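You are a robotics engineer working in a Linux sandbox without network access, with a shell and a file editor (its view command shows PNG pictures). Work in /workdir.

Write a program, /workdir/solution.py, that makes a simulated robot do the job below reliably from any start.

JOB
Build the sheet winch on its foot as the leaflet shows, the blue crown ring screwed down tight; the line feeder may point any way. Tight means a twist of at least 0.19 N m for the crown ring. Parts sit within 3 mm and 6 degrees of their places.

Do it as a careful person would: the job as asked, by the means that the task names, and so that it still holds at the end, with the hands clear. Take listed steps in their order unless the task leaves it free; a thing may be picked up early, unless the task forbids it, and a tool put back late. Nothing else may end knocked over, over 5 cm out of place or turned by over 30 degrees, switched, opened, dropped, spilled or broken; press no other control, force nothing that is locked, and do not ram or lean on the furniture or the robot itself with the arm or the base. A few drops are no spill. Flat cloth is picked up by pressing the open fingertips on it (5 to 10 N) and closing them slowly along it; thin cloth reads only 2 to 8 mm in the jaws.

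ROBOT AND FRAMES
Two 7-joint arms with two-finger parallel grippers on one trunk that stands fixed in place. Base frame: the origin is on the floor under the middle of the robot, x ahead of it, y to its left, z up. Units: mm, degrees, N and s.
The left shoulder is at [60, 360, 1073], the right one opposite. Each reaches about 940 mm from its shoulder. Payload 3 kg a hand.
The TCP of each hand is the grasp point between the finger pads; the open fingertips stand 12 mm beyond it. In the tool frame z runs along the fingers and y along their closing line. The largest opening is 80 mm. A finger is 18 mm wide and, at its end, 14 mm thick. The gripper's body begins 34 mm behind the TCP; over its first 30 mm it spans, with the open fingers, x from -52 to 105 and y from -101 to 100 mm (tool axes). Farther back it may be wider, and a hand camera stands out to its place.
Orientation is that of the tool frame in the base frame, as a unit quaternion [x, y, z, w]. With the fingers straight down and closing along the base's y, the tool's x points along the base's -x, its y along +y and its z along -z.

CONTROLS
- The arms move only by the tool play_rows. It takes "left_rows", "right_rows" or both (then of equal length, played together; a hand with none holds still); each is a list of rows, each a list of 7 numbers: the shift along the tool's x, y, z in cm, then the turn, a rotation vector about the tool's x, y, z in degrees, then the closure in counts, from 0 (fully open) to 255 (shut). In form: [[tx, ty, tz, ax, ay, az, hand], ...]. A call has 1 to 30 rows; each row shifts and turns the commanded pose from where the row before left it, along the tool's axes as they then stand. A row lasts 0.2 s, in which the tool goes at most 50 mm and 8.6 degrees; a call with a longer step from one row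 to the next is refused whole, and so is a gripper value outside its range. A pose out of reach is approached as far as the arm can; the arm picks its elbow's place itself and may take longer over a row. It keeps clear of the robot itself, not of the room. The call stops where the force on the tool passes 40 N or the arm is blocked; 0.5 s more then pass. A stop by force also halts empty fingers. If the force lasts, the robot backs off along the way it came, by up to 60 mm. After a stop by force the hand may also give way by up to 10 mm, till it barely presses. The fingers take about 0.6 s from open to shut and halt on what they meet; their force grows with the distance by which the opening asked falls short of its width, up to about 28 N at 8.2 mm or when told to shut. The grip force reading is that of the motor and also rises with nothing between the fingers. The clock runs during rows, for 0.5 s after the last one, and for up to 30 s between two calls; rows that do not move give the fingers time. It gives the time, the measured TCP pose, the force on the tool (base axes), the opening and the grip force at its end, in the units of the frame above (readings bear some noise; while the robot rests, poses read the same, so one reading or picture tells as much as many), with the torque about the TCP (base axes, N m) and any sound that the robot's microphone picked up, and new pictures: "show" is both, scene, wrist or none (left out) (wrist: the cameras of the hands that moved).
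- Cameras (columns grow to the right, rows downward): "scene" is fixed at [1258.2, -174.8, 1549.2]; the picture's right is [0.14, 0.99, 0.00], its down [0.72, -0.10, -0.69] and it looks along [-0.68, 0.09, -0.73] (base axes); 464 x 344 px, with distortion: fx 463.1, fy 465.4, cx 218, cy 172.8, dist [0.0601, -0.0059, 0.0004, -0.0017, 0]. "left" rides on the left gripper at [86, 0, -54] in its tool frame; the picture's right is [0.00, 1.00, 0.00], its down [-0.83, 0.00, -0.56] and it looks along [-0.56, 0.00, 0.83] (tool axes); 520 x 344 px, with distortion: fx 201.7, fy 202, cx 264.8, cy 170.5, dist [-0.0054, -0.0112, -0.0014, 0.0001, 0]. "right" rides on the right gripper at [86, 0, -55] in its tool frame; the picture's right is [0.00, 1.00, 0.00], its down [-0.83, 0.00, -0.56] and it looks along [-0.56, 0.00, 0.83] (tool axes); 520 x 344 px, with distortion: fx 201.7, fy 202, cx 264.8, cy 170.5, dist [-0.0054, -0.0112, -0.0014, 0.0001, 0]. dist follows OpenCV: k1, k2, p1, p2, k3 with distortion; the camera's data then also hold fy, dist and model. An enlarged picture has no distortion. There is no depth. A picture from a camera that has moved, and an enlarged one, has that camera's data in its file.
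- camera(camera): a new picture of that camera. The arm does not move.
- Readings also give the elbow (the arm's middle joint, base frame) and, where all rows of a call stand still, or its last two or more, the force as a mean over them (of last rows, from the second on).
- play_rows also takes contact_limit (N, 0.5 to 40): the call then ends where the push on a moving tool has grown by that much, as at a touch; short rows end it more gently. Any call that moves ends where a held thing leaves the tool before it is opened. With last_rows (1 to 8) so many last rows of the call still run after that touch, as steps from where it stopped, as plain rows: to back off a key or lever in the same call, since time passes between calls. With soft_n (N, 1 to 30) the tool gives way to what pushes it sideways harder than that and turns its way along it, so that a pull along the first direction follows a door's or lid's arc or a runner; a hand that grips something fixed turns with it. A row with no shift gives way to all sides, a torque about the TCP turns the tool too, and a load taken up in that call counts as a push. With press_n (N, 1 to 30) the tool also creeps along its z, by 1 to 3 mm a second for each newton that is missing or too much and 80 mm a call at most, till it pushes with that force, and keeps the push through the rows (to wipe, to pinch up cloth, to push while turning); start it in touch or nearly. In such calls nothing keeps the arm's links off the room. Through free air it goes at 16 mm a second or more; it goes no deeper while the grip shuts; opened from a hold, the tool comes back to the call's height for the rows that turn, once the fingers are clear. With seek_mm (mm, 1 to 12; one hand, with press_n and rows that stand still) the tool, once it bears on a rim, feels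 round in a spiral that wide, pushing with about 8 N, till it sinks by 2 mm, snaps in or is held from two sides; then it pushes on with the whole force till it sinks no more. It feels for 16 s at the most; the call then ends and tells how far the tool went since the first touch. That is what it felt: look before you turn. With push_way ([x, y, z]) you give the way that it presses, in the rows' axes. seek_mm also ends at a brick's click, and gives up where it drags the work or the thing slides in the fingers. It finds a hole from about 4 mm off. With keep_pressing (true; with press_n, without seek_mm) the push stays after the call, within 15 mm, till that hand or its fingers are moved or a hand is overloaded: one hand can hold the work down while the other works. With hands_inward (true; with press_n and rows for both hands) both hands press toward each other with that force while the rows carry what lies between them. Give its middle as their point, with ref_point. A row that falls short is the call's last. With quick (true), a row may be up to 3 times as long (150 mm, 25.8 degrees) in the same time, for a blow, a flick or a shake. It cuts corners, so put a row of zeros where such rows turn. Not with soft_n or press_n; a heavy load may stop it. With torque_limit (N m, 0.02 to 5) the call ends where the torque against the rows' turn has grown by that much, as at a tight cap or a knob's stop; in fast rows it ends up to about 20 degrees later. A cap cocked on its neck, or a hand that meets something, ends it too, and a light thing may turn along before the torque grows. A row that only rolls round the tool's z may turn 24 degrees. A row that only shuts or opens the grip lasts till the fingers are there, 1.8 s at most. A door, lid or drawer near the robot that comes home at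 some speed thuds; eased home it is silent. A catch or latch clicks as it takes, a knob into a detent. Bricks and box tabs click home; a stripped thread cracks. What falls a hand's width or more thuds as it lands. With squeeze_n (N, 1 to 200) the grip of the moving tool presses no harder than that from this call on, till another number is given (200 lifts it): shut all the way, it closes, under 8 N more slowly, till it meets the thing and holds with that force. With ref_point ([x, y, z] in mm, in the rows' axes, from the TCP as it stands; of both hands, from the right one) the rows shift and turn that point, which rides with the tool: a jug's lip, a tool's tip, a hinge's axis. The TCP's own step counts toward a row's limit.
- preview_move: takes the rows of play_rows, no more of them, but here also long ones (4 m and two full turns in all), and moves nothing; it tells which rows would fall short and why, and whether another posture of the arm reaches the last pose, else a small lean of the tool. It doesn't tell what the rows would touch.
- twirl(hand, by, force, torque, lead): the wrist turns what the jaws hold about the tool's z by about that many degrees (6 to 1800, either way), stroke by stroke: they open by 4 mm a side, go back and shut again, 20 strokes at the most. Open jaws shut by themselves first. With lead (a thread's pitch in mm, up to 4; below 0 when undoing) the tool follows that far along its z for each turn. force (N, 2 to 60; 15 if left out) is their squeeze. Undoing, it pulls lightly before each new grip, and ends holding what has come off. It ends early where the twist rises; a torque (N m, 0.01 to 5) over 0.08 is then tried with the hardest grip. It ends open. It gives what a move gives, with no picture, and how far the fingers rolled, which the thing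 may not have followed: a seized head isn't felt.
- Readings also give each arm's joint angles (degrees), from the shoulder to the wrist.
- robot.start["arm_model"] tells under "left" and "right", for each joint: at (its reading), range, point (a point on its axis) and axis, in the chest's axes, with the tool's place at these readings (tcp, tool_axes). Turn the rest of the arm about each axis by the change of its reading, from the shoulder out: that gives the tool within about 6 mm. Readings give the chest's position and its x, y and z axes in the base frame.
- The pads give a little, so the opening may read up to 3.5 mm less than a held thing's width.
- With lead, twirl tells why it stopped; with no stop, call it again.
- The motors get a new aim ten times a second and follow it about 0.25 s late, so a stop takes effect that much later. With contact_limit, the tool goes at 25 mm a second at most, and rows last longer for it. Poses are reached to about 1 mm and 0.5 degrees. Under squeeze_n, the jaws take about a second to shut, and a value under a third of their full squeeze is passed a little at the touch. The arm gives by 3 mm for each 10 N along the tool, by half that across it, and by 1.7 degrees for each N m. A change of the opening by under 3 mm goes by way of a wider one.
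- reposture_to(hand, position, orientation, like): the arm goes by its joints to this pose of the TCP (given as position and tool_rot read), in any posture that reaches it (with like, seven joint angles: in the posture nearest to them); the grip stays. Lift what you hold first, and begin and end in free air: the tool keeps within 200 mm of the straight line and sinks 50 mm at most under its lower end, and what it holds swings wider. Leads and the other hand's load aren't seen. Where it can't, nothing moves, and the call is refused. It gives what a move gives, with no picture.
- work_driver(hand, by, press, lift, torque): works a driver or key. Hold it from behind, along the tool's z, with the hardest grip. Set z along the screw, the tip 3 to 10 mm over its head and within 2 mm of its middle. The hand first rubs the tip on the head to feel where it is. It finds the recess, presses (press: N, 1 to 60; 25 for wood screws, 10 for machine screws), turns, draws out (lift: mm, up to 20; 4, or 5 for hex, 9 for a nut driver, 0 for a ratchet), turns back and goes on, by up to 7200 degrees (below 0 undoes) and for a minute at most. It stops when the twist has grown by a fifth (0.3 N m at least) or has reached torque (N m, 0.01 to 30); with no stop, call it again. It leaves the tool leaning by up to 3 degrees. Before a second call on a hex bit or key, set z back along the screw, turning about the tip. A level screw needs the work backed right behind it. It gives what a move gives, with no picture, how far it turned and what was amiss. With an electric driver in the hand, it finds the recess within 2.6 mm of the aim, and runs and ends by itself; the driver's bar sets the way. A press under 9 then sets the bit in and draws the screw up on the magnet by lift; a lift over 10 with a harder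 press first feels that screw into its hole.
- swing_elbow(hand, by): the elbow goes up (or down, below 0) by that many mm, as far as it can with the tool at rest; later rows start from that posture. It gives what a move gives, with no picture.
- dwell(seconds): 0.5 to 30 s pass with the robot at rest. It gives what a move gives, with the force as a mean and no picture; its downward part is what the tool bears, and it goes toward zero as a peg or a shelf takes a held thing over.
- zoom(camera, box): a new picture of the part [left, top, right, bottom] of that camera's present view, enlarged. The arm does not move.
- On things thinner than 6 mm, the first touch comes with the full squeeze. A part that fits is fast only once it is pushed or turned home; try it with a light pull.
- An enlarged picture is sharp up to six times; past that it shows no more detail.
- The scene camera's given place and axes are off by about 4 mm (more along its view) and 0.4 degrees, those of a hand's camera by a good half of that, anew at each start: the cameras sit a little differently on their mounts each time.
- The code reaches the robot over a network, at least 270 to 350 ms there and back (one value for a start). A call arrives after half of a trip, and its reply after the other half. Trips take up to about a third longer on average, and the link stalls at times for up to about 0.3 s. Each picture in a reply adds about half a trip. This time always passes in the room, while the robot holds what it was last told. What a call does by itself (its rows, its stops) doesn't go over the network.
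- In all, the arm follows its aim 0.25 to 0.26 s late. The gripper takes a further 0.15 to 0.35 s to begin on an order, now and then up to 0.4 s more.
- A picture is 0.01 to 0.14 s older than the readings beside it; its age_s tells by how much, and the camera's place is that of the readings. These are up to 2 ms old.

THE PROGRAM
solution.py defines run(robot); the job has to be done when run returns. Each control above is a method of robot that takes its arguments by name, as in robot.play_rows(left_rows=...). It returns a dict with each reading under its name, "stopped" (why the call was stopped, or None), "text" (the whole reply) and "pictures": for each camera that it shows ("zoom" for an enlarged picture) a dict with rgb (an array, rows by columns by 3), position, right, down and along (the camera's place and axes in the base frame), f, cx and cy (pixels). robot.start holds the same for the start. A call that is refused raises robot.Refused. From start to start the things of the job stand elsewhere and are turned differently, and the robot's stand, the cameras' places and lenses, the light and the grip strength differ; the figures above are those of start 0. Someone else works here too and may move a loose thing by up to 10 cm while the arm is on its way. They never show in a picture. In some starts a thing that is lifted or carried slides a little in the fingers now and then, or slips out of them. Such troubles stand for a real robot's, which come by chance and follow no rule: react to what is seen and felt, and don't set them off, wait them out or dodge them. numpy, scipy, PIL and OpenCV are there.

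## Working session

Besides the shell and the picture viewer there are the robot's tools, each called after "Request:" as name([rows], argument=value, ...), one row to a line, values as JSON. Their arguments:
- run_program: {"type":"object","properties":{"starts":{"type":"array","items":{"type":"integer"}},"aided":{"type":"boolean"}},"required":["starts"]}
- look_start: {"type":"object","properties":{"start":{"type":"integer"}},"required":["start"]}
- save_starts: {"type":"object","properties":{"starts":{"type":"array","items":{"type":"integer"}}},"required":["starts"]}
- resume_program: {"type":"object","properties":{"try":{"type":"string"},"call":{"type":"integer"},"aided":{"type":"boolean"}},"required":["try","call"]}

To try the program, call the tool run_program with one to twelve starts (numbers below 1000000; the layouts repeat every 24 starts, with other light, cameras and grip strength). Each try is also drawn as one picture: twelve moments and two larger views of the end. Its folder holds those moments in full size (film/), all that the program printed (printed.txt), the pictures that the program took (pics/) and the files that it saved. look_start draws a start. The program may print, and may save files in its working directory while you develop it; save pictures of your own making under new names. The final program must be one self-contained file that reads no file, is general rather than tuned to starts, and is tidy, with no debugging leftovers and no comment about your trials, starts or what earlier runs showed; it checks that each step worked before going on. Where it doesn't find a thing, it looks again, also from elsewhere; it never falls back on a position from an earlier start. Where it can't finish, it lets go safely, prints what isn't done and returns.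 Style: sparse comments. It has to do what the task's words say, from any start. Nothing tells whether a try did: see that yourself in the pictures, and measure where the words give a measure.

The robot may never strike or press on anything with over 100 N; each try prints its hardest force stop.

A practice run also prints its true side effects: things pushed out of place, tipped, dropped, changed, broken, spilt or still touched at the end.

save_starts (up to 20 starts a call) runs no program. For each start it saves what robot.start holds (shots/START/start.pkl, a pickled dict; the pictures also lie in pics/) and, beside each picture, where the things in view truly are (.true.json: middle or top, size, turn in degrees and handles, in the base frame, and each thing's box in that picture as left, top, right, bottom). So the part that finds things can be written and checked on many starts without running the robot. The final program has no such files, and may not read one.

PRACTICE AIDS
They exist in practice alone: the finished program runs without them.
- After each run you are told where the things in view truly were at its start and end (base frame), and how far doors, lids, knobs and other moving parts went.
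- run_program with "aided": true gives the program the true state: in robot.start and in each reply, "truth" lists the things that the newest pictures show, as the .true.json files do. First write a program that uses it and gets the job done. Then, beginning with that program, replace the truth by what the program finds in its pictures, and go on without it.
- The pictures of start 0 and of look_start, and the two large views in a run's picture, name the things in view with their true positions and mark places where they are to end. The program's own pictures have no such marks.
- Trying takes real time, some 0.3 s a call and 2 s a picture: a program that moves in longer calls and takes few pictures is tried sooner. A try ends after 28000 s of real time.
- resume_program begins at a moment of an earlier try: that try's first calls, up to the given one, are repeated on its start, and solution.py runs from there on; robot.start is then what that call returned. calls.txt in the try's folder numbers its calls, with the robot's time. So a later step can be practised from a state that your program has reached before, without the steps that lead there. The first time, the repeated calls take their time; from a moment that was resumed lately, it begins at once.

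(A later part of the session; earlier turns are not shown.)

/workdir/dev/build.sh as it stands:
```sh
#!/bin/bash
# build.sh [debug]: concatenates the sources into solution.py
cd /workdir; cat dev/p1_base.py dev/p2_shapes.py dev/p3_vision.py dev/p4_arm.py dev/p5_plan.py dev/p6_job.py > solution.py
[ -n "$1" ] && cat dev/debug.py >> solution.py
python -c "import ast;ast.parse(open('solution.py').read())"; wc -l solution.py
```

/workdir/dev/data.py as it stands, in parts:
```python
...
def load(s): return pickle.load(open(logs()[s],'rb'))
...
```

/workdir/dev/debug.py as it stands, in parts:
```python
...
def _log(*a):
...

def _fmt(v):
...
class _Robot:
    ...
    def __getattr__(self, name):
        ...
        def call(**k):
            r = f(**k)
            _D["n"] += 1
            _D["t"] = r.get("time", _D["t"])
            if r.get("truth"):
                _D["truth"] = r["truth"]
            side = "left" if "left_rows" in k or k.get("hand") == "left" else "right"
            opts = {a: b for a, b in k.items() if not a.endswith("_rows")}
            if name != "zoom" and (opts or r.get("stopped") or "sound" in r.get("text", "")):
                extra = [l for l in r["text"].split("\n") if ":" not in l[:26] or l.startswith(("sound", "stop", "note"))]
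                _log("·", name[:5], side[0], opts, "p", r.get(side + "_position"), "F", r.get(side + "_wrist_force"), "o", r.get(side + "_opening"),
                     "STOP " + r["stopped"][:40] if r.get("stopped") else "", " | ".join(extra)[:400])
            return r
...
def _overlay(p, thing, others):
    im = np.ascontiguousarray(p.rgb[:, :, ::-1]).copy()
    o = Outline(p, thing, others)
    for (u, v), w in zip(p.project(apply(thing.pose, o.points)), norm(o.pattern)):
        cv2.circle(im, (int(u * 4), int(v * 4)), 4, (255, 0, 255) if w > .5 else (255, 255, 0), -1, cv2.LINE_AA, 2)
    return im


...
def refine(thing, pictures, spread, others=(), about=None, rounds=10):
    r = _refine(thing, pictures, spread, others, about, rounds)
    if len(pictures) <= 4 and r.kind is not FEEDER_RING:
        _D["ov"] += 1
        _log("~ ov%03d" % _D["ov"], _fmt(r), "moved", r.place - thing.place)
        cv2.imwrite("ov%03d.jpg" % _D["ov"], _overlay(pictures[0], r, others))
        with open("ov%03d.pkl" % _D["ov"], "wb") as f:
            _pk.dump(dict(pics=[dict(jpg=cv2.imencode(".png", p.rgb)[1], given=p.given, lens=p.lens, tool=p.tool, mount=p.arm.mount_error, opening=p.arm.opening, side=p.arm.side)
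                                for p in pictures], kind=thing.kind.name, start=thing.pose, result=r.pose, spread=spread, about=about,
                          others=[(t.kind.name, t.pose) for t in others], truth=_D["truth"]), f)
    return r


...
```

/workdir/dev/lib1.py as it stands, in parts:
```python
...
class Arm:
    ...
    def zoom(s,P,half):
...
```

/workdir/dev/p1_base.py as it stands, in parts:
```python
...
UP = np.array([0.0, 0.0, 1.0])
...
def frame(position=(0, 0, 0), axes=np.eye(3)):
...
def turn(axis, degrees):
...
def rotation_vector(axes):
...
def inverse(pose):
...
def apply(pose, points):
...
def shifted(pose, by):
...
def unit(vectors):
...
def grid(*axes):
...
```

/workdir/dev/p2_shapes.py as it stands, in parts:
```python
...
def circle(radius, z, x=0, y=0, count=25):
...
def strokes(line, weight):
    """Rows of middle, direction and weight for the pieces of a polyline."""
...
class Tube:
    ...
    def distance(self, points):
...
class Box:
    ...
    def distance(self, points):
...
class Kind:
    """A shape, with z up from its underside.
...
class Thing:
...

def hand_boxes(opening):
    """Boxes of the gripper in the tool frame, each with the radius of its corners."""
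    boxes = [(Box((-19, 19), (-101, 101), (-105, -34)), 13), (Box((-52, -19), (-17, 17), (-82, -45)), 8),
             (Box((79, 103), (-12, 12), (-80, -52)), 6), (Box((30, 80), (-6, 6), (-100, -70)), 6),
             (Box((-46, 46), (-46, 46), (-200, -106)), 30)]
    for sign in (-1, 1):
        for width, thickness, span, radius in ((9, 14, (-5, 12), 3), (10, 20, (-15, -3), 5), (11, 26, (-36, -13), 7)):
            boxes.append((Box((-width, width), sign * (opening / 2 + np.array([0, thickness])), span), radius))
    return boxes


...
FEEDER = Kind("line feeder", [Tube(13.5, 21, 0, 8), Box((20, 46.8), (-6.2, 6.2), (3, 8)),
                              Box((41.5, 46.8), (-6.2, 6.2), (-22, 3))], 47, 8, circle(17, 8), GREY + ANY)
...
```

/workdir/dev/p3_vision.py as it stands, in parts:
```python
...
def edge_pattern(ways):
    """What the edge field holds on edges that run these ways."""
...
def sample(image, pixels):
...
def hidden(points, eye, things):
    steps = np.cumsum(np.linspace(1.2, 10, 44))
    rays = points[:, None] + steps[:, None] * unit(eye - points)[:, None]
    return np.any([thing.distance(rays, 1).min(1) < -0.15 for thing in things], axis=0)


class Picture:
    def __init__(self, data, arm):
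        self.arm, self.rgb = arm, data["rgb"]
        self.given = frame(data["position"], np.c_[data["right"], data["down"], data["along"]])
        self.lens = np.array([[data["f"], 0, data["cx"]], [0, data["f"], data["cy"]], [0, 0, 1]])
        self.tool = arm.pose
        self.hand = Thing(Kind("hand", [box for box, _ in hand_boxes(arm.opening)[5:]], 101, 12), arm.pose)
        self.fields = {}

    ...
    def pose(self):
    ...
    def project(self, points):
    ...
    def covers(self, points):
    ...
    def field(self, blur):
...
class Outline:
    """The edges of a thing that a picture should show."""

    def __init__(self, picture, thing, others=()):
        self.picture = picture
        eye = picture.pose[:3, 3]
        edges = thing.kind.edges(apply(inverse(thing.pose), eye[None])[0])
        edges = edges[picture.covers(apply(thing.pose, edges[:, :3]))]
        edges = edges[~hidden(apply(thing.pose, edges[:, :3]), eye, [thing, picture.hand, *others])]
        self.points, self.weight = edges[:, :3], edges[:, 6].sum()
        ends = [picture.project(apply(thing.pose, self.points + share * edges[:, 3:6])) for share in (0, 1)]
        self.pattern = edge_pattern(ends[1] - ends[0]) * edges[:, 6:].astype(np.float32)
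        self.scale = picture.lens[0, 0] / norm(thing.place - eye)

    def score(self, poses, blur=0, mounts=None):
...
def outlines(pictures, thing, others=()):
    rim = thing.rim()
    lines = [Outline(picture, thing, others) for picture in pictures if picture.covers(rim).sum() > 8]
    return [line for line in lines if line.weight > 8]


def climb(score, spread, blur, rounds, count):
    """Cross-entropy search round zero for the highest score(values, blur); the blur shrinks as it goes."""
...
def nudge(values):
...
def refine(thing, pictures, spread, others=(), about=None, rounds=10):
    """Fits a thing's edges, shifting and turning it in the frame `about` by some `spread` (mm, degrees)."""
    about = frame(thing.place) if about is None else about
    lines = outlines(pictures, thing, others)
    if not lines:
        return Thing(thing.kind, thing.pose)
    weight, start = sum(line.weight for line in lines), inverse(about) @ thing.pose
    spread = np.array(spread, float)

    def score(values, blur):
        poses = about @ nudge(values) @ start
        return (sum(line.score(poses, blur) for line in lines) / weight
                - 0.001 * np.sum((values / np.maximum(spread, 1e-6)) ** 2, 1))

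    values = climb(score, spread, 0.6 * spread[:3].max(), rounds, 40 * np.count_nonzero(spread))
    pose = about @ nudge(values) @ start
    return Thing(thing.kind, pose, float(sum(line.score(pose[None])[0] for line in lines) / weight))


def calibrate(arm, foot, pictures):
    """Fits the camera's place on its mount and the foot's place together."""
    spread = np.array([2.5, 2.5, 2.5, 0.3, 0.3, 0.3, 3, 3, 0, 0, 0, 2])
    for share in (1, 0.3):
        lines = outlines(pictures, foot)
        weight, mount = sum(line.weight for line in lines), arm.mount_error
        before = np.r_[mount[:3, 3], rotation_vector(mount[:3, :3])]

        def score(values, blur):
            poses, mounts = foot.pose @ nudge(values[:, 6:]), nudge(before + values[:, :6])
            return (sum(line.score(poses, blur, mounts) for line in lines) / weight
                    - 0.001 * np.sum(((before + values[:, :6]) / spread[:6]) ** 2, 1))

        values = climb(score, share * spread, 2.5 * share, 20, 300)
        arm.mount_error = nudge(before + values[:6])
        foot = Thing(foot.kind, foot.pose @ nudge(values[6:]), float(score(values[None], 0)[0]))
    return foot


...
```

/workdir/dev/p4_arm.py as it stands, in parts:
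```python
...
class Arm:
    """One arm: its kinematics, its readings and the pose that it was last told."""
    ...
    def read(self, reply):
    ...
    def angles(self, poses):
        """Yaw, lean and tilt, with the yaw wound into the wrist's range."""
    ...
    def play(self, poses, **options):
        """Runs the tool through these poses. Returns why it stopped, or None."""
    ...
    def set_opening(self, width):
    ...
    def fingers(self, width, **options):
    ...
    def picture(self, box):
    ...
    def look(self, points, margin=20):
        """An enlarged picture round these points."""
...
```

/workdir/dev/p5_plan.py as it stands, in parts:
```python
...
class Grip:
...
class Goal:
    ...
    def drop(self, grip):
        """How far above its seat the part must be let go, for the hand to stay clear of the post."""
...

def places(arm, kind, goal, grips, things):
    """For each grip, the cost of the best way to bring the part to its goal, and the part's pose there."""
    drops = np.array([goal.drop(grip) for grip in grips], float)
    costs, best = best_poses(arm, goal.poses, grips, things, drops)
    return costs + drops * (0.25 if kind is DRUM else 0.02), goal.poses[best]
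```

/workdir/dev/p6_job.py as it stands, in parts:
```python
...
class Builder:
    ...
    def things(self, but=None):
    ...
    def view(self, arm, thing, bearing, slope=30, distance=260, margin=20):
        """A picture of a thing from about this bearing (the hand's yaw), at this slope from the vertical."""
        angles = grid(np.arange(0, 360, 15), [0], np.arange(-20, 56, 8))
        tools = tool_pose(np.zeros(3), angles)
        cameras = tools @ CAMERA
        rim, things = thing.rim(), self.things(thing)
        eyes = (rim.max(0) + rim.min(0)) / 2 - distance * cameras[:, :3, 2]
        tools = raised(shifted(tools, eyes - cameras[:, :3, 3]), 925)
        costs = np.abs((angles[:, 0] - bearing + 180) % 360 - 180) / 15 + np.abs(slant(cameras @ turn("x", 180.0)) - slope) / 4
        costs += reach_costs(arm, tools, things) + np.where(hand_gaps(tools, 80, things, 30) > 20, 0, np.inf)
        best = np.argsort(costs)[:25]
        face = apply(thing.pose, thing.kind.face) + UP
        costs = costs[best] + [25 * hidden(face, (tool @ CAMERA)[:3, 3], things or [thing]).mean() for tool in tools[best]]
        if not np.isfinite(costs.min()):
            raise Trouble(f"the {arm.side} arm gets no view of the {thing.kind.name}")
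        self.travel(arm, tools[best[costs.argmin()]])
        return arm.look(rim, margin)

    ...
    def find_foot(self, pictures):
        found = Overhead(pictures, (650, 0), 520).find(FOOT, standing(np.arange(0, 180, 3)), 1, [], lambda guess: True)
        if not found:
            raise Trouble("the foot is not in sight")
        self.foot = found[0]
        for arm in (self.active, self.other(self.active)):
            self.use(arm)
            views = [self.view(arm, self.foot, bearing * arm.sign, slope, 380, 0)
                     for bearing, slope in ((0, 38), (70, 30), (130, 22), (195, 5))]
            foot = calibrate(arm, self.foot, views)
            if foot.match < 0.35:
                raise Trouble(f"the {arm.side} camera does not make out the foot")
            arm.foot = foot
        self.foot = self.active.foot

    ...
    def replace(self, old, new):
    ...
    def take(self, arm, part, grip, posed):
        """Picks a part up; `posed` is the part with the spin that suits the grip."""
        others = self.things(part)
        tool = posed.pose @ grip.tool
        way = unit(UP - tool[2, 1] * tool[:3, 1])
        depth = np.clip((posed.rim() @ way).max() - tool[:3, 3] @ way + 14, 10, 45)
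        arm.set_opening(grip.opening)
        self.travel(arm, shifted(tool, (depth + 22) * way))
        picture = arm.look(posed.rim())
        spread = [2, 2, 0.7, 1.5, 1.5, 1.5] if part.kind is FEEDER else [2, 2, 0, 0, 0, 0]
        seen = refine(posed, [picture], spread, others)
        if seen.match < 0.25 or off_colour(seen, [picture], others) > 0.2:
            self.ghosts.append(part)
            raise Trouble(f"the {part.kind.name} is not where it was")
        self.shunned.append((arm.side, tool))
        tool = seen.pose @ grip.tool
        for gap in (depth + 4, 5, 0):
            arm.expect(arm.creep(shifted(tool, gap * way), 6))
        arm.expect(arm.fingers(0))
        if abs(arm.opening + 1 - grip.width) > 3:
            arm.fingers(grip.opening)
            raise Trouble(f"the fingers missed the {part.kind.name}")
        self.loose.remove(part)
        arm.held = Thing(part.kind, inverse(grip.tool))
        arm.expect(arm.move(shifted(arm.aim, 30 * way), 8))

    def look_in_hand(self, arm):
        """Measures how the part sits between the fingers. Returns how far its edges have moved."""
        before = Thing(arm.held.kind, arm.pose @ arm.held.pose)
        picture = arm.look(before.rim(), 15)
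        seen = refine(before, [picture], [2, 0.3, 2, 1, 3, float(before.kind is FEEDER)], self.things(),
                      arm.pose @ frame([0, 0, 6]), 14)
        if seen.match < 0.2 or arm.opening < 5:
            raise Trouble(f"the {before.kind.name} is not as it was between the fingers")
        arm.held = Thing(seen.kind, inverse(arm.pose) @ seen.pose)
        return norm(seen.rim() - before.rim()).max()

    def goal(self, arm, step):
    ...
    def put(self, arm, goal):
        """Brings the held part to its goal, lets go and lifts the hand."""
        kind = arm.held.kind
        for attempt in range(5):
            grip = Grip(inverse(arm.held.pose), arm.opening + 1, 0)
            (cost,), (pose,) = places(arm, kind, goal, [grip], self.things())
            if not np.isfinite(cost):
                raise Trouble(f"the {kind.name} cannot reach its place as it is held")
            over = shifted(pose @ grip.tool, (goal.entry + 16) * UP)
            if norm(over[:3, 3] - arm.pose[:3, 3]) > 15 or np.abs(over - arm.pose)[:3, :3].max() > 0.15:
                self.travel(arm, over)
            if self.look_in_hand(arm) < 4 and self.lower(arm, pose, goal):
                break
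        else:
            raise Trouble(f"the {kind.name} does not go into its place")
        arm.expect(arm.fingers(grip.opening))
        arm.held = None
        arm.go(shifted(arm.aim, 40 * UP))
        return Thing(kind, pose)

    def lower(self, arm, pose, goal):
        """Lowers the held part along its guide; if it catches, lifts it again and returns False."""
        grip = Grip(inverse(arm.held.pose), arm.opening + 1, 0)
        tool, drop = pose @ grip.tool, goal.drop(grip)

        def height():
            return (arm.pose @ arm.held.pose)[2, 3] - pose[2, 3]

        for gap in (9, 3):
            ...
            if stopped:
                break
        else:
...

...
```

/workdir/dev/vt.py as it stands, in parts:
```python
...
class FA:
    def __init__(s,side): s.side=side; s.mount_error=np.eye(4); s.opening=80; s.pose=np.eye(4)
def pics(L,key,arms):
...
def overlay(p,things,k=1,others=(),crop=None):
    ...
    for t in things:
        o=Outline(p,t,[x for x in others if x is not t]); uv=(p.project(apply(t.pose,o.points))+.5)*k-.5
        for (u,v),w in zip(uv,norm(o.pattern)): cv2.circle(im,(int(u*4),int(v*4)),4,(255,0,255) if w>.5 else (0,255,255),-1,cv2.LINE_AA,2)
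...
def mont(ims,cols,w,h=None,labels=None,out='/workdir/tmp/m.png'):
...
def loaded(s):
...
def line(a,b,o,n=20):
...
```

View /workdir/tmp/m.png

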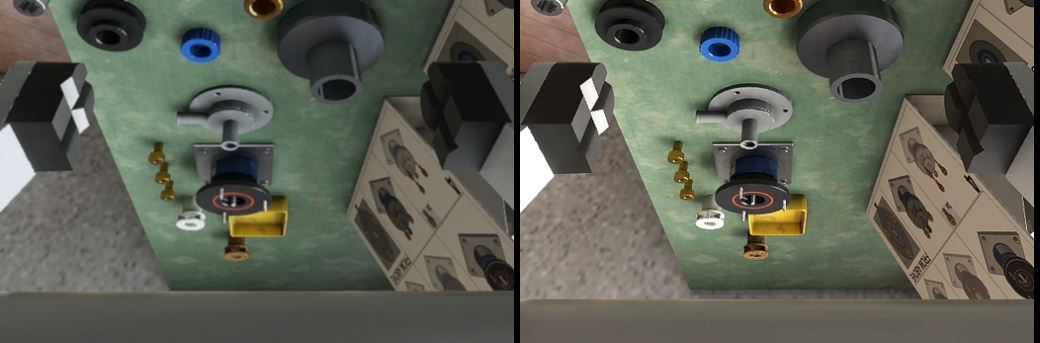

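```bash
cd /workdir && cat dev/p1_base.py dev/p2_shapes.py dev/p3_vision.py dev/p4_arm.py > solution.py && cat >> solution.py <<'EOF'
import pickle
def run(robot):
    log=[]
    for s in ('right','left'):
        a=Arm(robot,s)
        for w in (24,50):
            a.fingers(w); a.play([a.aim]*4)
            c=a.lens
            hw=(w/2+22)/92*c['f']; v=c['cy']+c['f']*0.36
            hh=hw/1.51
            r=robot.zoom(camera=s,box=[int(c['cx']-hw),int(v-hh),int(c['cx']+hw),int(min(v+hh,344))])
            log.append(dict(side=s,pose=a.pose,opening=a.opening,asked=80*(1-a.closure/255),pic=r['pictures']['zoom']))
    pickle.dump({'pads':log},open('pads.pkl','wb'))
EOF
```

```text
(no output)
```

Request:
run_program(starts=[2,3,4,5,9,11,13], aided=true)

```text
start 2: the program ran to its end; ended at 16 s after 12 calls; force stops 0; side effects: none; picture: runs/014_start2/film.png
truly, at the start (base frame, mm): gear pin middle [729.0, -44.0, 738.0], turned -132.0 degrees; winch gear middle [448.0, 65.0, 732.0], turned 173.0 degrees; roller cage middle [365.0, -25.0, 736.0], turned -167.0 degrees; gear pin middle [595.0, -69.0, 738.0], turned 73.0 degrees; winch gear middle [404.0, 235.0, 732.0], turned 92.0 degrees; roller cage middle [444.0, -23.0, 736.0], turned -59.0 degrees; thrust ring middle [488.0, 183.0, 729.0], turned -139.0 degrees; bearing spacer middle [322.0, 229.0, 730.0], turned 58.0 degrees; winch drum middle [797.0, 138.0, 765.0], turned -55.0 degrees; tailing jaw middle [828.0, -31.0, 739.0], turned -29.0 degrees; line feeder middle [339.0, -107.0, 730.0], turned -79.0 degrees; drive shaft middle [620.0, -110.0, 799.0], turned 0.0 degrees; crown ring middle [847.0, -132.0, 734.0], turned 78.0 degrees; leaflet middle [658.0, 374.0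, 858.0], turned -1.0 degrees; winch parts block middle [610.0, -110.0, 748.0], turned 0.0 degrees
truly, at the end (base frame, mm): gear pin middle [729.0, -44.0, 738.0], turned -132.0 degrees; winch gear middle [448.0, 65.0, 732.0], turned 173.0 degrees; roller cage middle [365.0, -25.0, 736.0], turned -167.0 degrees; gear pin middle [595.0, -69.0, 738.0], turned 73.0 degrees; winch gear middle [404.0, 235.0, 732.0], turned 92.0 degrees; roller cage middle [444.0, -23.0, 736.0], turned -59.0 degrees; thrust ring middle [488.0, 183.0, 729.0], turned -139.0 degrees; bearing spacer middle [322.0, 229.0, 730.0], turned 58.0 degrees; winch drum middle [797.0, 138.0, 765.0], turned -55.0 degrees; tailing jaw middle [828.0, -31.0, 739.0], turned -29.0 degrees; line feeder middle [339.0, -107.0, 730.0], turned -79.0 degrees; drive shaft middle [620.0, -110.0, 799.0], turned 0.0 degrees; crown ring middle [847.0, -132.0, 734.0], turned 78.0 degrees; leaflet middle [658.0, 374.0, 858.0], turned -1.0 degrees; winch parts block middle [610.0, -110.0, 748.0], turned 0.0 degrees

start 3: the program ran to its end; ended at 16 s after 12 calls; force stops 0; side effects: none; picture: runs/014_start3/film.png
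truly, at the start (base frame, mm): gear pin middle [649.0, 140.0, 738.0], turned -52.0 degrees; winch gear middle [340.0, -150.0, 732.0], turned -172.0 degrees; roller cage middle [536.0, 200.0, 736.0], turned 167.0 degrees; gear pin middle [781.0, -131.0, 738.0], turned -35.0 degrees; winch gear middle [424.0, 170.0, 732.0], turned 172.0 degrees; roller cage middle [398.0, -72.0, 736.0], turned 2.0 degrees; thrust ring middle [370.0, 22.0, 729.0], turned -16.0 degrees; bearing spacer middle [463.0, -25.0, 730.0], turned 64.0 degrees; winch drum middle [805.0, 143.0, 765.0], turned -114.0 degrees; tailing jaw middle [804.0, -11.0, 739.0], turned -10.0 degrees; line feeder middle [440.0, 96.0, 730.0], turned -85.0 degrees; drive shaft middle [633.0, -128.0, 799.0], turned 9.0 degrees; crown ring middle [860.0, -132.0, 734.0], turned 110.0 degrees; leaflet middle [620.0, 351.0, 858.0], turned 3.0 degrees; winch parts block middle [623.0, -130.0, 748.0], turned 9.0 degrees
truly, at the end (base frame, mm): gear pin middle [649.0, 140.0, 738.0], turned -52.0 degrees; winch gear middle [340.0, -150.0, 732.0], turned -172.0 degrees; roller cage middle [536.0, 200.0, 736.0], turned 167.0 degrees; gear pin middle [781.0, -131.0, 738.0], turned -35.0 degrees; winch gear middle [424.0, 170.0, 732.0], turned 172.0 degrees; roller cage middle [398.0, -72.0, 736.0], turned 2.0 degrees; thrust ring middle [370.0, 22.0, 729.0], turned -16.0 degrees; bearing spacer middle [463.0, -25.0, 730.0], turned 64.0 degrees; winch drum middle [805.0, 143.0, 765.0], turned -114.0 degrees; tailing jaw middle [804.0, -11.0, 739.0], turned -10.0 degrees; line feeder middle [440.0, 96.0, 730.0], turned -85.0 degrees; drive shaft middle [633.0, -128.0, 799.0], turned 9.0 degrees; crown ring middle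 [860.0, -132.0, 734.0], turned 110.0 degrees; leaflet middle [620.0, 351.0, 858.0], turned 3.0 degrees; winch parts block middle [623.0, -130.0, 748.0], turned 9.0 degrees

start 4: the program ran to its end; ended at 15 s after 12 calls; force stops 0; side effects: none; picture: runs/014_start4/film.png
truly, at the start (base frame, mm): gear pin middle [408.0, 48.0, 738.0], turned 178.0 degrees; winch gear middle [329.0, 90.0, 732.0], turned -40.0 degrees; roller cage middle [427.0, -29.0, 736.0], turned -172.0 degrees; gear pin middle [481.0, -12.0, 738.0], turned 117.0 degrees; winch gear middle [436.0, -125.0, 732.0], turned -100.0 degrees; roller cage middle [457.0, 174.0, 736.0], turned 97.0 degrees; thrust ring middle [543.0, 208.0, 729.0], turned 177.0 degrees; bearing spacer middle [467.0, 51.0, 730.0], turned 119.0 degrees; winch drum middle [812.0, 133.0, 765.0], turned -19.0 degrees; tailing jaw middle [791.0, -123.0, 739.0], turned 4.0 degrees; line feeder middle [643.0, 215.0, 730.0], turned -89.0 degrees; drive shaft middle [614.0, -109.0, 799.0], turned 0.0 degrees; crown ring middle [828.0, -22.0, 734.0], turned 11.0 degrees; leaflet middle [676.0, 367.0, 858.0], turned -2.0 degrees; winch parts block middle [604.0, -109.0, 748.0], turned 0.0 degrees
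truly, at the end (base frame, mm): gear pin middle [408.0, 48.0, 738.0], turned 178.0 degrees; winch gear middle [329.0, 90.0, 732.0], turned -40.0 degrees; roller cage middle [427.0, -29.0, 736.0], turned -172.0 degrees; gear pin middle [481.0, -12.0, 738.0], turned 117.0 degrees; winch gear middle [436.0, -125.0, 732.0], turned -100.0 degrees; roller cage middle [457.0, 174.0, 736.0], turned 97.0 degrees; thrust ring middle [543.0, 208.0, 729.0], turned 177.0 degrees; bearing spacer middle [467.0, 51.0, 730.0], turned 119.0 degrees; winch drum middle [812.0, 133.0, 765.0], turned -19.0 degrees; tailing jaw middle [791.0, -123.0, 739.0], turned 4.0 degrees; line feeder middle [643.0, 215.0, 730.0], turned -89.0 degrees; drive shaft middle [614.0, -109.0, 799.0], turned 0.0 degrees; crown ring middle [828.0, -22.0, 734.0], turned 11.0 degrees; leaflet middle [676.0, 367.0, 858.0], turned -2.0 degrees; winch parts block middle [604.0, -109.0, 748.0], turned 0.0 degrees

start 5: the program ran to its end; ended at 16 s after 12 calls; force stops 0; side effects: none; picture: runs/014_start5/film.png
truly, at the start (base frame, mm): gear pin middle [554.0, 244.0, 738.0], turned 143.0 degrees; winch gear middle [852.0, 222.0, 732.0], turned 97.0 degrees; roller cage middle [747.0, 208.0, 736.0], turned 126.0 degrees; gear pin middle [792.0, 139.0, 738.0], turned 135.0 degrees; winch gear middle [560.0, 164.0, 732.0], turned -118.0 degrees; roller cage middle [604.0, 290.0, 736.0], turned 12.0 degrees; thrust ring middle [662.0, 148.0, 729.0], turned -102.0 degrees; bearing spacer middle [856.0, 300.0, 730.0], turned -155.0 degrees; winch drum middle [822.0, -187.0, 765.0], turned -113.0 degrees; tailing jaw middle [668.0, -206.0, 739.0], turned -86.0 degrees; line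 feeder middle [620.0, -8.0, 740.0], turned 104.0 degrees; drive shaft middle [572.0, -67.0, 799.0], turned -92.0 degrees; crown ring middle [530.0, -249.0, 734.0], turned -81.0 degrees; winch parts block middle [573.0, -57.0, 748.0], turned -92.0 degrees; pump housing middle [702.0, -385.0, 753.0], turned -90.0 degrees; housing nut middle [590.0, -490.0, 739.0], turned -90.0 degrees
truly, at the end (base frame, mm): gear pin middle [554.0, 244.0, 738.0], turned 143.0 degrees; winch gear middle [852.0, 222.0, 732.0], turned 97.0 degrees; roller cage middle [747.0, 208.0, 736.0], turned 126.0 degrees; gear pin middle [792.0, 139.0, 738.0], turned 135.0 degrees; winch gear middle [560.0, 164.0, 732.0], turned -118.0 degrees; roller cage middle [604.0, 290.0, 736.0], turned 12.0 degrees; thrust ring middle [662.0, 148.0, 729.0], turned -102.0 degrees; bearing spacer middle [856.0, 300.0, 730.0], turned -155.0 degrees; winch drum middle [822.0, -187.0, 765.0], turned -113.0 degrees; tailing jaw middle [668.0, -206.0, 739.0], turned -86.0 degrees; line feeder middle [620.0, -8.0, 740.0], turned 104.0 degrees; drive shaft middle [572.0, -67.0, 799.0], turned -92.0 degrees; crown ring middle [530.0, -249.0, 734.0], turned -81.0 degrees; winch parts block middle [573.0, -57.0, 748.0], turned -92.0 degrees; pump housing middle [702.0, -385.0, 753.0], turned -90.0 degrees; housing nut middle [590.0, -490.0, 739.0], turned -90.0 degrees

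start 9: the program ran to its end; ended at 16 s after 12 calls; force stops 0; side effects: none; picture: runs/014_start9/film.png
truly, at the start (base frame, mm): gear pin middle [380.0, -33.0, 738.0], turned 159.0 degrees; winch gear middle [448.0, -60.0, 732.0], turned -8.0 degrees; roller cage middle [332.0, 206.0, 736.0], turned 117.0 degrees; gear pin middle [574.0, -54.0, 738.0], turned -62.0 degrees; winch gear middle [616.0, 198.0, 732.0], turned -38.0 degrees; roller cage middle [432.0, -147.0, 736.0], turned -113.0 degrees; thrust ring middle [495.0, 203.0, 729.0], turned 12.0 degrees; bearing spacer middle [487.0, 38.0, 730.0], turned 118.0 degrees; winch drum middle [811.0, 150.0, 765.0], turned -170.0 degrees; tailing jaw middle [860.0, -123.0, 739.0], turned -4.0 degrees; line feeder middle [687.0, -50.0, 747.0], turned -13.0 degrees; drive shaft middle [620.0, -110.0, 799.0], turned 0.0 degrees; crown ring middle [765.0, -165.0, 734.0], turned 78.0 degrees; leaflet middle [550.0, 367.0, 858.0], turned -5.0 degrees; winch parts block middle [610.0, -110.0, 748.0], turned 0.0 degrees
truly, at the end (base frame, mm): gear pin middle [380.0, -33.0, 738.0], turned 159.0 degrees; winch gear middle [448.0, -60.0, 732.0], turned -8.0 degrees; roller cage middle [332.0, 206.0, 736.0], turned 117.0 degrees; gear pin middle [574.0, -54.0, 738.0], turned -62.0 degrees; winch gear middle [616.0, 198.0, 732.0], turned -38.0 degrees; roller cage middle [432.0, -147.0, 736.0], turned -113.0 degrees; thrust ring middle [495.0, 203.0, 729.0], turned 12.0 degrees; bearing spacer middle [487.0, 38.0, 730.0], turned 118.0 degrees; winch drum middle [811.0, 150.0, 765.0], turned -170.0 degrees; tailing jaw middle [860.0, -123.0, 739.0], turned -4.0 degrees; line feeder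 middle [687.0, -50.0, 747.0], turned -13.0 degrees; drive shaft middle [620.0, -110.0, 799.0], turned 0.0 degrees; crown ring middle [765.0, -165.0, 734.0], turned 78.0 degrees; leaflet middle [550.0, 367.0, 858.0], turned -5.0 degrees; winch parts block middle [610.0, -110.0, 748.0], turned 0.0 degrees

start 11: the program ran to its end; ended at 16 s after 12 calls; force stops 0; side effects: none; picture: runs/014_start11/film.png
truly, at the start (base frame, mm): gear pin middle [444.0, -140.0, 738.0], turned 152.0 degrees; winch gear middle [361.0, -175.0, 732.0], turned 135.0 degrees; roller cage middle [429.0, 284.0, 736.0], turned 115.0 degrees; gear pin middle [586.0, -63.0, 738.0], turned 101.0 degrees; winch gear middle [366.0, -103.0, 732.0], turned 0.0 degrees; roller cage middle [331.0, 56.0, 736.0], turned -83.0 degrees; thrust ring middle [417.0, 163.0, 729.0], turned -158.0 degrees; bearing spacer middle [517.0, 167.0, 730.0], turned -159.0 degrees; winch drum middle [835.0, 73.0, 765.0], turned -6.0 degrees; tailing jaw middle [435.0, 13.0, 739.0], turned -115.0 degrees; line feeder middle [473.0, 141.0, 730.0], turned -53.0 degrees; drive shaft middle [625.0, -137.0, 799.0], turned -4.0 degrees; crown ring middle [813.0, -125.0, 734.0], turned 47.0 degrees; leaflet middle [695.0, 318.0, 858.0], turned -2.0 degrees; winch parts block middle [615.0, -136.0, 748.0], turned -4.0 degrees
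truly, at the end (base frame, mm): gear pin middle [444.0, -140.0, 738.0], turned 152.0 degrees; roller cage middle [429.0, 284.0, 736.0], turned 115.0 degrees; gear pin middle [586.0, -63.0, 738.0], turned 101.0 degrees; winch gear middle [366.0, -103.0, 732.0], turned 0.0 degrees; roller cage middle [331.0, 56.0, 736.0], turned -83.0 degrees; thrust ring middle [417.0, 163.0, 729.0], turned -158.0 degrees; bearing spacer middle [517.0, 167.0, 730.0], turned -159.0 degrees; winch drum middle [835.0, 73.0, 765.0], turned -6.0 degrees; tailing jaw middle [435.0, 13.0, 739.0], turned -115.0 degrees; line feeder middle [473.0, 141.0, 730.0], turned -53.0 degrees; drive shaft middle [625.0, -137.0, 799.0], turned -4.0 degrees; crown ring middle [813.0, -125.0, 734.0], turned 47.0 degrees; leaflet middle [695.0, 318.0, 858.0], turned -2.0 degrees; winch parts block middle [615.0, -136.0, 748.0], turned -4.0 degrees

start 13: the program ran to its end; ended at 15 s after 12 calls; force stops 0; side effects: none; picture: runs/014_start13/film.png
truly, at the start (base frame, mm): gear pin middle [317.0, -64.0, 738.0], turned 34.0 degrees; winch gear middle [366.0, 98.0, 732.0], turned -170.0 degrees; roller cage middle [442.0, -4.0, 736.0], turned 6.0 degrees; gear pin middle [471.0, 38.0, 738.0], turned -1.0 degrees; winch gear middle [375.0, -135.0, 732.0], turned 142.0 degrees; roller cage middle [445.0, 90.0, 736.0], turned -50.0 degrees; thrust ring middle [531.0, 195.0, 729.0], turned 145.0 degrees; bearing spacer middle [341.0, 180.0, 730.0], turned 107.0 degrees; winch drum middle [815.0, 118.0, 765.0], turned 105.0 degrees; tailing jaw middle [797.0, -42.0, 739.0], turned -85.0 degrees; line feeder middle [464.0, -104.0, 739.0], turned 159.0 degrees; drive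 shaft middle [558.0, -116.0, 799.0], turned -17.0 degrees; crown ring middle [881.0, -132.0, 734.0], turned 53.0 degrees; leaflet middle [501.0, 369.0, 858.0], turned -1.0 degrees; winch parts block middle [549.0, -113.0, 748.0], turned -17.0 degrees
truly, at the end (base frame, mm): gear pin middle [317.0, -64.0, 738.0], turned 34.0 degrees; winch gear middle [366.0, 98.0, 732.0], turned -170.0 degrees; roller cage middle [442.0, -4.0, 736.0], turned 6.0 degrees; gear pin middle [471.0, 38.0, 738.0], turned -1.0 degrees; winch gear middle [375.0, -135.0, 732.0], turned 142.0 degrees; roller cage middle [445.0, 90.0, 736.0], turned -50.0 degrees; thrust ring middle [531.0, 195.0, 729.0], turned 145.0 degrees; bearing spacer middle [341.0, 180.0, 730.0], turned 107.0 degrees; winch drum middle [815.0, 118.0, 765.0], turned 105.0 degrees; tailing jaw middle [797.0, -42.0, 739.0], turned -85.0 degrees; line feeder middle [464.0, -104.0, 739.0], turned 159.0 degrees; drive shaft middle [558.0, -116.0, 799.0], turned -17.0 degrees; crown ring middle [881.0, -132.0, 734.0], turned 53.0 degrees; leaflet middle [501.0, 369.0, 858.0], turned -1.0 degrees; winch parts block middle [549.0, -113.0, 748.0], turned -17.0 degrees
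```

```bash
cd /workdir && cat > dev/t19.py <<'EOF'
exec(open('/workdir/dev/vt.py').read())
ims=[];V=[]
for s in (2,3,4,5,9,11,13):
    _,arms=loaded(s); L=pickle.load(open('runs/014_start%d/pads.pkl'%s,'rb'))
    for e,p in zip(L['pads'],pics(L,'pads',arms)):
        V.append((s,e,p))
        o=e['opening']/2
        k=Kind('pads',[Box((-9,9),sg*np.array([o,o+10]),(-5.5,12)) for sg in(-1,1)],60,12)
        im=p.rgb.copy()
        for b in k.solids:
            C=apply(e['pose']@b.pose,grid([-1,1],[-1,1],[-1,1])*b.half)
            for u,v in p.project(C): cv2.circle(im,(int(u*4),int(v*4)),8,(255,0,255),-1,cv2.LINE_AA,2)
        if s in(2,5,11) and (e['side']=='right')==(e['opening']<30): ims.append(im)
print([(round(e['opening']-e['asked'],1)) for s,e,p in V])
mont(ims,3,520)
EOF
python dev/t19.py
```

```text
[0.4, -0.1, 0.0, 0.0, -0.1, 0.0, -0.5, 0.1, -0.2, 0.4, 0.3, 0.6, -0.6, 0.0, 0.4, -0.4, -0.3, 0.1, -0.1, 0.2, -0.2, 0.0, 0.0, 0.3, -0.2, 0.1, -0.1, 0.1]
```

View /workdir/tmp/m.png

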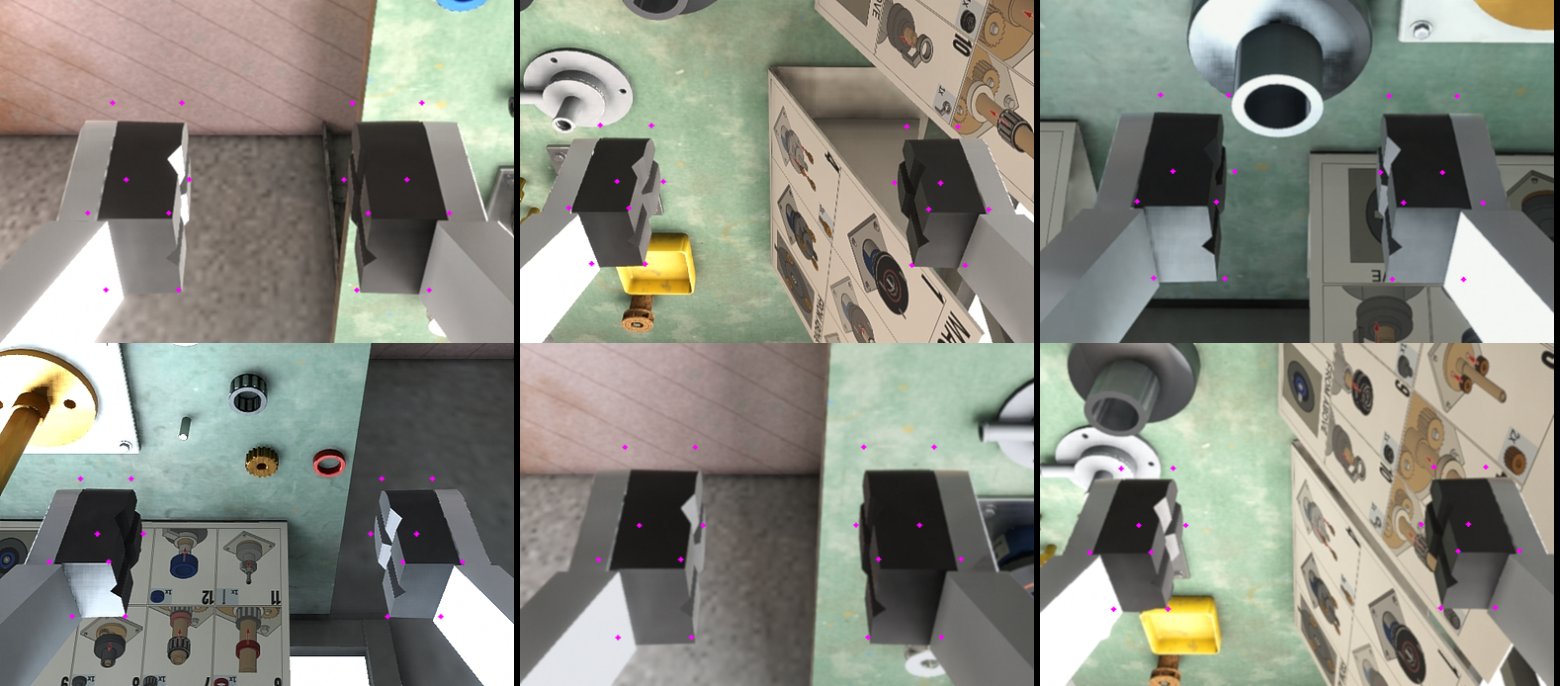

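```bash
cd /workdir && cat > dev/t20.py <<'EOF'
exec(open('/workdir/dev/vt.py').read())
V=[];A={}
for s in (2,3,4,5,9,11,13):
    _,arms=loaded(s); L=pickle.load(open('runs/014_start%d/pads.pkl'%s,'rb'))
    for e,p in zip(L['pads'],pics(L,'pads',arms)): V.append((s,e,p)); A.setdefault((s,e['side']),[]).append((e,p))
# edges: (start,end) as (x,d,z); free parameter direction
E=[([9,2,9.],[9,13,9.],[0,0,1]),([9,10.,-5],[9,10.,8],[0,1,0]),([9,14.4,-5],[9,14.4,8],[0,1,0]),([9,1,-6.],[9,9,-6.],[0,0,1]),([-9,1,-6.],[-9,9,-6.],[0,0,1]),
   ([-8,0.,-6],[8,0.,-6],[0,1,0]),([-8,9.6,-6],[8,9.6,-6],[0,1,0]),([9,0.,-5],[9,0.,0],[0,1,0])]
E=[[np.array(v,float) for v in e] for e in E]
def sc(e,p,edge,shifts,blur=0):
    # shifts: (n,3) tool-frame shift of the points, sym: mirrored in y
    a,b,_=edge; tot=0
    for sg in(-1,1):
        P=np.linspace(a,b,10); P[:,1]=sg*(P[:,1]+e['asked']/2); T=unit(P[-1]-P[0])
        pat=edge_pattern(p.project(apply(e['pose'],P+T))-p.project(apply(e['pose'],P)))
        Q=P[None]+shifts(sg)[:,None]
        tot=tot+sample(p.field(blur),p.project(apply(e['pose'],Q.reshape(-1,3))).reshape(len(Q),-1,2)).reshape(len(Q),-1)@pat.ravel()/20
    return tot
off={k:np.zeros(3) for k in A}
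for it in range(4):
    for k,v in A.items():
        f=lambda vals,blur: sum(sc(e,p,ed,lambda sg:vals,blur*6) for e,p in v for ed in E)/16
        off[k]=climb(f,np.array([1.5,1.5,1.5]),1.2,14,200)
    m=np.mean(list(off.values()),0)
    print('mean',m,'std',np.std(list(off.values()),0))
    for k in off: off[k]=off[k]-m*[1,0,1]
    for ed in E:
        d=np.arange(-2,2.01,.05); 
        S=sum(sc(e,p,ed,lambda sg:off[k]+d[:,None]*ed[2]*[1,sg,1]) for k,v in A.items() for e,p in v)/len(V)
        b=d[S.argmax()]; ed[0]+=b*ed[2]; ed[1]+=b*ed[2]
        if it==3: print(ed[0],ed[1],S.max().round(2))
for k in off: print(k,off[k])
EOF
python dev/t20.py
```

```text
mean [-0.85  0.09  0.5 ] std [0.72 0.55 0.34]
mean [ 0.01  0.13 -0.02] std [0.75 0.54 0.33]
mean [-0.01  0.13 -0.01] std [0.75 0.54 0.33]
mean [-0.01  0.13 -0.01] std [0.75 0.54 0.33]
[9.   2.   8.85] [ 9.   13.    8.85] 0.69
[ 9.   9.3 -5. ] [9.  9.3 8. ] 0.74
[ 9.   14.15 -5.  ] [ 9.   14.15  8.  ] 0.5
[ 9.   1.  -6.1] [ 9.   9.  -6.1] 0.63
[-9.   1.  -5.9] [-9.   9.  -5.9] 0.5
[-8.  -0.1 -6. ] [ 8.  -0.1 -6. ] 0.38
[-8.    8.15 -6.  ] [ 8.    8.15 -6.  ] 0.64
[ 9.  -0.1 -5. ] [ 9.  -0.1  0. ] 0.67
(2, 'right') [-0.8   0.41  0.37]
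(2, 'left') [ 0.39  0.01 -0.22]
(3, 'right') [-0.22  0.38 -0.53]
(3, 'left') [0.45 0.07 0.11]
(4, 'right') [-0.19 -0.55  0.22]
(4, 'left') [ 0.38  0.04 -0.19]
(5, 'right') [-0.65 -1.    0.33]
(5, 'left') [0.24 0.41 0.19]
(9, 'right') [ 0.12  1.01 -0.09]
(9, 'left') [ 1.49 -0.34 -0.57]
(11, 'right') [-1.67  0.37  0.41]
(11, 'left') [ 0.7  -0.01 -0.1 ]
(13, 'right') [-0.66  1.09 -0.35]
(13, 'left') [ 0.42 -0.04  0.41]
```

```bash
cd /workdir && python - <<'EOF'
import re
def sub(f,a,b,n=1):
    s=open(f).read(); assert a in s,(f,a); open(f,'w').write(s.replace(a,b) if n==0 else s.replace(a,b,n))
sub('dev/p2_shapes.py','''def hand_boxes(opening):''','''class Pads:
    """The edges of the finger pads that the hand's camera sees."""
    ENDS = np.array([[9, 1, 8.9, 9, 13, 8.9], [9, 9.3, -5, 9, 9.3, 8], [9, 14.1, -5, 9, 14.1, 8], [9, 1, -6, 9, 9, -6],
                     [-9, 1, -6, -9, 8, -6], [-8, 0, -6, 8, 0, -6], [-8, 8.2, -6, 8, 8.2, -6], [9, 0, -6, 9, 0, 1]])

    def __init__(self, opening):
        ends = self.ENDS.reshape(-1, 2, 3) + [0, opening / 2, 0]
        self.lines = np.vstack([strokes(np.linspace(*pair, 9) * [1, sign, 1], 1) for pair in ends for sign in (-1, 1)])

    def edges(self, eye):
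        return self.lines


def hand_boxes(opening):''')
sub('dev/p3_vision.py','''    return np.any([thing.distance(rays, 1).min(1) < -0.15 for thing in things], axis=0)''',
'''    return sum((thing.distance(rays, 1).min(1) < -0.15 for thing in things), np.zeros(len(points))) > 0''')
sub('dev/p3_vision.py','''    def __init__(self, picture, thing, others=()):
        self.picture = picture''','''    def __init__(self, picture, thing, screens=()):
        self.picture = picture''')
sub('dev/p3_vision.py','eye, [thing, picture.hand, *others])]','eye, screens)]')
sub('dev/p3_vision.py','''    lines = [Outline(picture, thing, others) for picture in pictures if picture.covers(rim).sum() > 8]''',
'''    lines = [Outline(picture, thing, [thing, picture.hand, *others]) for picture in pictures
             if picture.covers(rim).sum() > 8]''')
sub('dev/p3_vision.py','''        self.tool = arm.pose
''','''        self.pads = Thing(Pads(80 * (1 - arm.closure / 255)), arm.pose)
''')
sub('dev/p3_vision.py','''def calibrate(arm, foot, pictures):
    """Fits the camera's place on its mount and the foot's place together."""
''','''def calibrate(arm, foot, pictures, finger_pictures):
    """Fits the camera's place on its mount and the foot's place together."""
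    fingers = [Outline(picture, picture.pads) for picture in finger_pictures]
''')
sub('dev/p3_vision.py','''            return (sum(line.score(poses, blur, mounts) for line in lines) / weight
''','''            return (sum(line.score(poses, blur, mounts) for line in lines) / weight
                    + sum(line.score(line.picture.pads.pose, blur, mounts) / line.weight for line in fingers) / 6
''')
sub('dev/p3_vision.py','''float(score(values[None], 0)[0]))
    return foot''','''float(sum(
            line.score(foot.pose @ nudge(values[None, 6:]))[0] for line in lines) / weight))
    return foot''')
sub('dev/p6_job.py','''            views = [self.view(arm, self.foot, bearing * arm.sign, slope, 380, 0)
                     for bearing, slope in ((0, 38), (70, 30), (130, 22), (195, 5))]
            foot = calibrate(arm, self.foot, views)''','''            views, fingers = [], []
            for bearing, slope, opening in ((0, 38, 80), (70, 30, 50), (130, 22, 24), (195, 5, 80)):
                arm.set_opening(opening)
                views.append(self.view(arm, self.foot, bearing * arm.sign, slope, 380, 0))
                if opening < 80:
                    fingers.append(arm.look(apply(arm.pose, Pads(opening).lines[:, :3]), 8))
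            foot = calibrate(arm, self.foot, views, fingers)''')
sub('dev/p6_job.py','things or [thing]).mean()','things).mean()')
sub('dev/p6_job.py','''        arm.held = Thing(part.kind, inverse(grip.tool))
''','''        held = inverse(arm.pose) @ seen.pose
        arm.held = Thing(part.kind, shifted(held, [0, inverse(grip.tool)[1, 3] - held[1, 3], 0]))
''')
sub('dev/p6_job.py','''        seen = refine(before, [picture], [2, 0.3, 2, 1, 3, float(before.kind is FEEDER)], self.things(),
                      arm.pose @ frame([0, 0, 6]), 14)''','''        pivot = frame(apply(arm.pose, 5 * UP[None])[0]) @ turn("z", arm.angles(arm.pose)[0])
        seen = refine(before, [picture], [0, 0.3, 2, 1, 3, float(before.kind is FEEDER)], self.things(), pivot, 14)''')
sub('dev/p6_job.py','''            grip = Grip(inverse(arm.held.pose), arm.opening + 1, 0)
            (cost,), (pose,) = places(arm, kind, goal, [grip], self.things())
            if not np.isfinite(cost):
                raise''','''            grip = Grip(inverse(arm.held.pose), arm.opening + 1, 0)
            for spare in (0, 3, 6):
                (cost,), (pose,) = places(arm, kind, goal, [grip], self.things(), spare)
                if np.isfinite(cost):
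                    break
            else:
                raise''')
sub('dev/p6_job.py','self.lower(arm, pose, goal):','self.lower(arm, pose, goal, spare):')
sub('dev/p6_job.py','def lower(self, arm, pose, goal):','def lower(self, arm, pose, goal, spare):')
sub('dev/p6_job.py','pose @ grip.tool, goal.drop(grip)','pose @ grip.tool, goal.drop(grip) + spare')
sub('dev/p5_plan.py','def places(arm, kind, goal, grips, things):','def places(arm, kind, goal, grips, things, spare=0):')
sub('dev/p5_plan.py','[goal.drop(grip) for grip in grips], float)','[goal.drop(grip) + spare for grip in grips], float)')
sub('dev/debug.py','o = Outline(p, thing, others)','o = Outline(p, thing, [thing, p.hand, *others])')
sub('dev/debug.py','tool=p.tool,','tool=p.pads.pose,')
sub('dev/debug.py','''if name != "zoom" and (opts or r.get("stopped") or "sound" in r.get("text", "")):
                extra = [l for l in r["text"].split("\\n") if ":" not in l[:26] or l.startswith(("sound", "stop", "note"))]''',
'''if name != "zoom" and (set(opts) - {"contact_limit"} or r.get("stopped") or "sound" in r.get("text", "")):
                extra = [l for l in r["text"].split("\\n") if not l.startswith(("left", "right", "chest", "time", "truth"))]''')
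sub('dev/debug.py','''def run(robot):''','''_creep, _fingers = Arm.creep, Arm.fingers


def _c(self, pose, limit):
    r = _creep(self, pose, limit)
    _log("creep to", pose[:3, 3], "err", self.pose[:3, 3] - pose[:3, 3], rotation_vector(self.pose[:3, :3] @ pose[:3, :3].T), "lag", self.pose[:3, 3] - self.aim[:3, 3], "F", self.force)
    return r


def _f(self, width, **k):
    r = _fingers(self, width, **k)
    _log("fingers", width, "->", self.opening, _fmt(self.pose), "F", self.force)
    return r


Arm.creep, Arm.fingers = _c, _f
_calibrate = calibrate


def calibrate(arm, *a):
    r = _calibrate(arm, *a)
    _log("cal", arm.side, _fmt(r), arm.mount_error[:3, 3], rotation_vector(arm.mount_error[:3, :3]) * 10,
         [round(float(o.score(o.picture.pads.pose[None])[0] / o.weight), 2) for o in [Outline(p, p.pads) for p in a[2]]])
    return r


def run(robot):''')
sub('dev/vt.py',"s.opening=80;","s.opening=80; s.closure=0;")
sub('dev/vt.py',"o=Outline(p,t,[x for x in others if x is not t])","o=Outline(p,t,[t,p.hand]+[x for x in others if x is not t])")
EOF
bash dev/build.sh debug
```

```text
1272 solution.py
```

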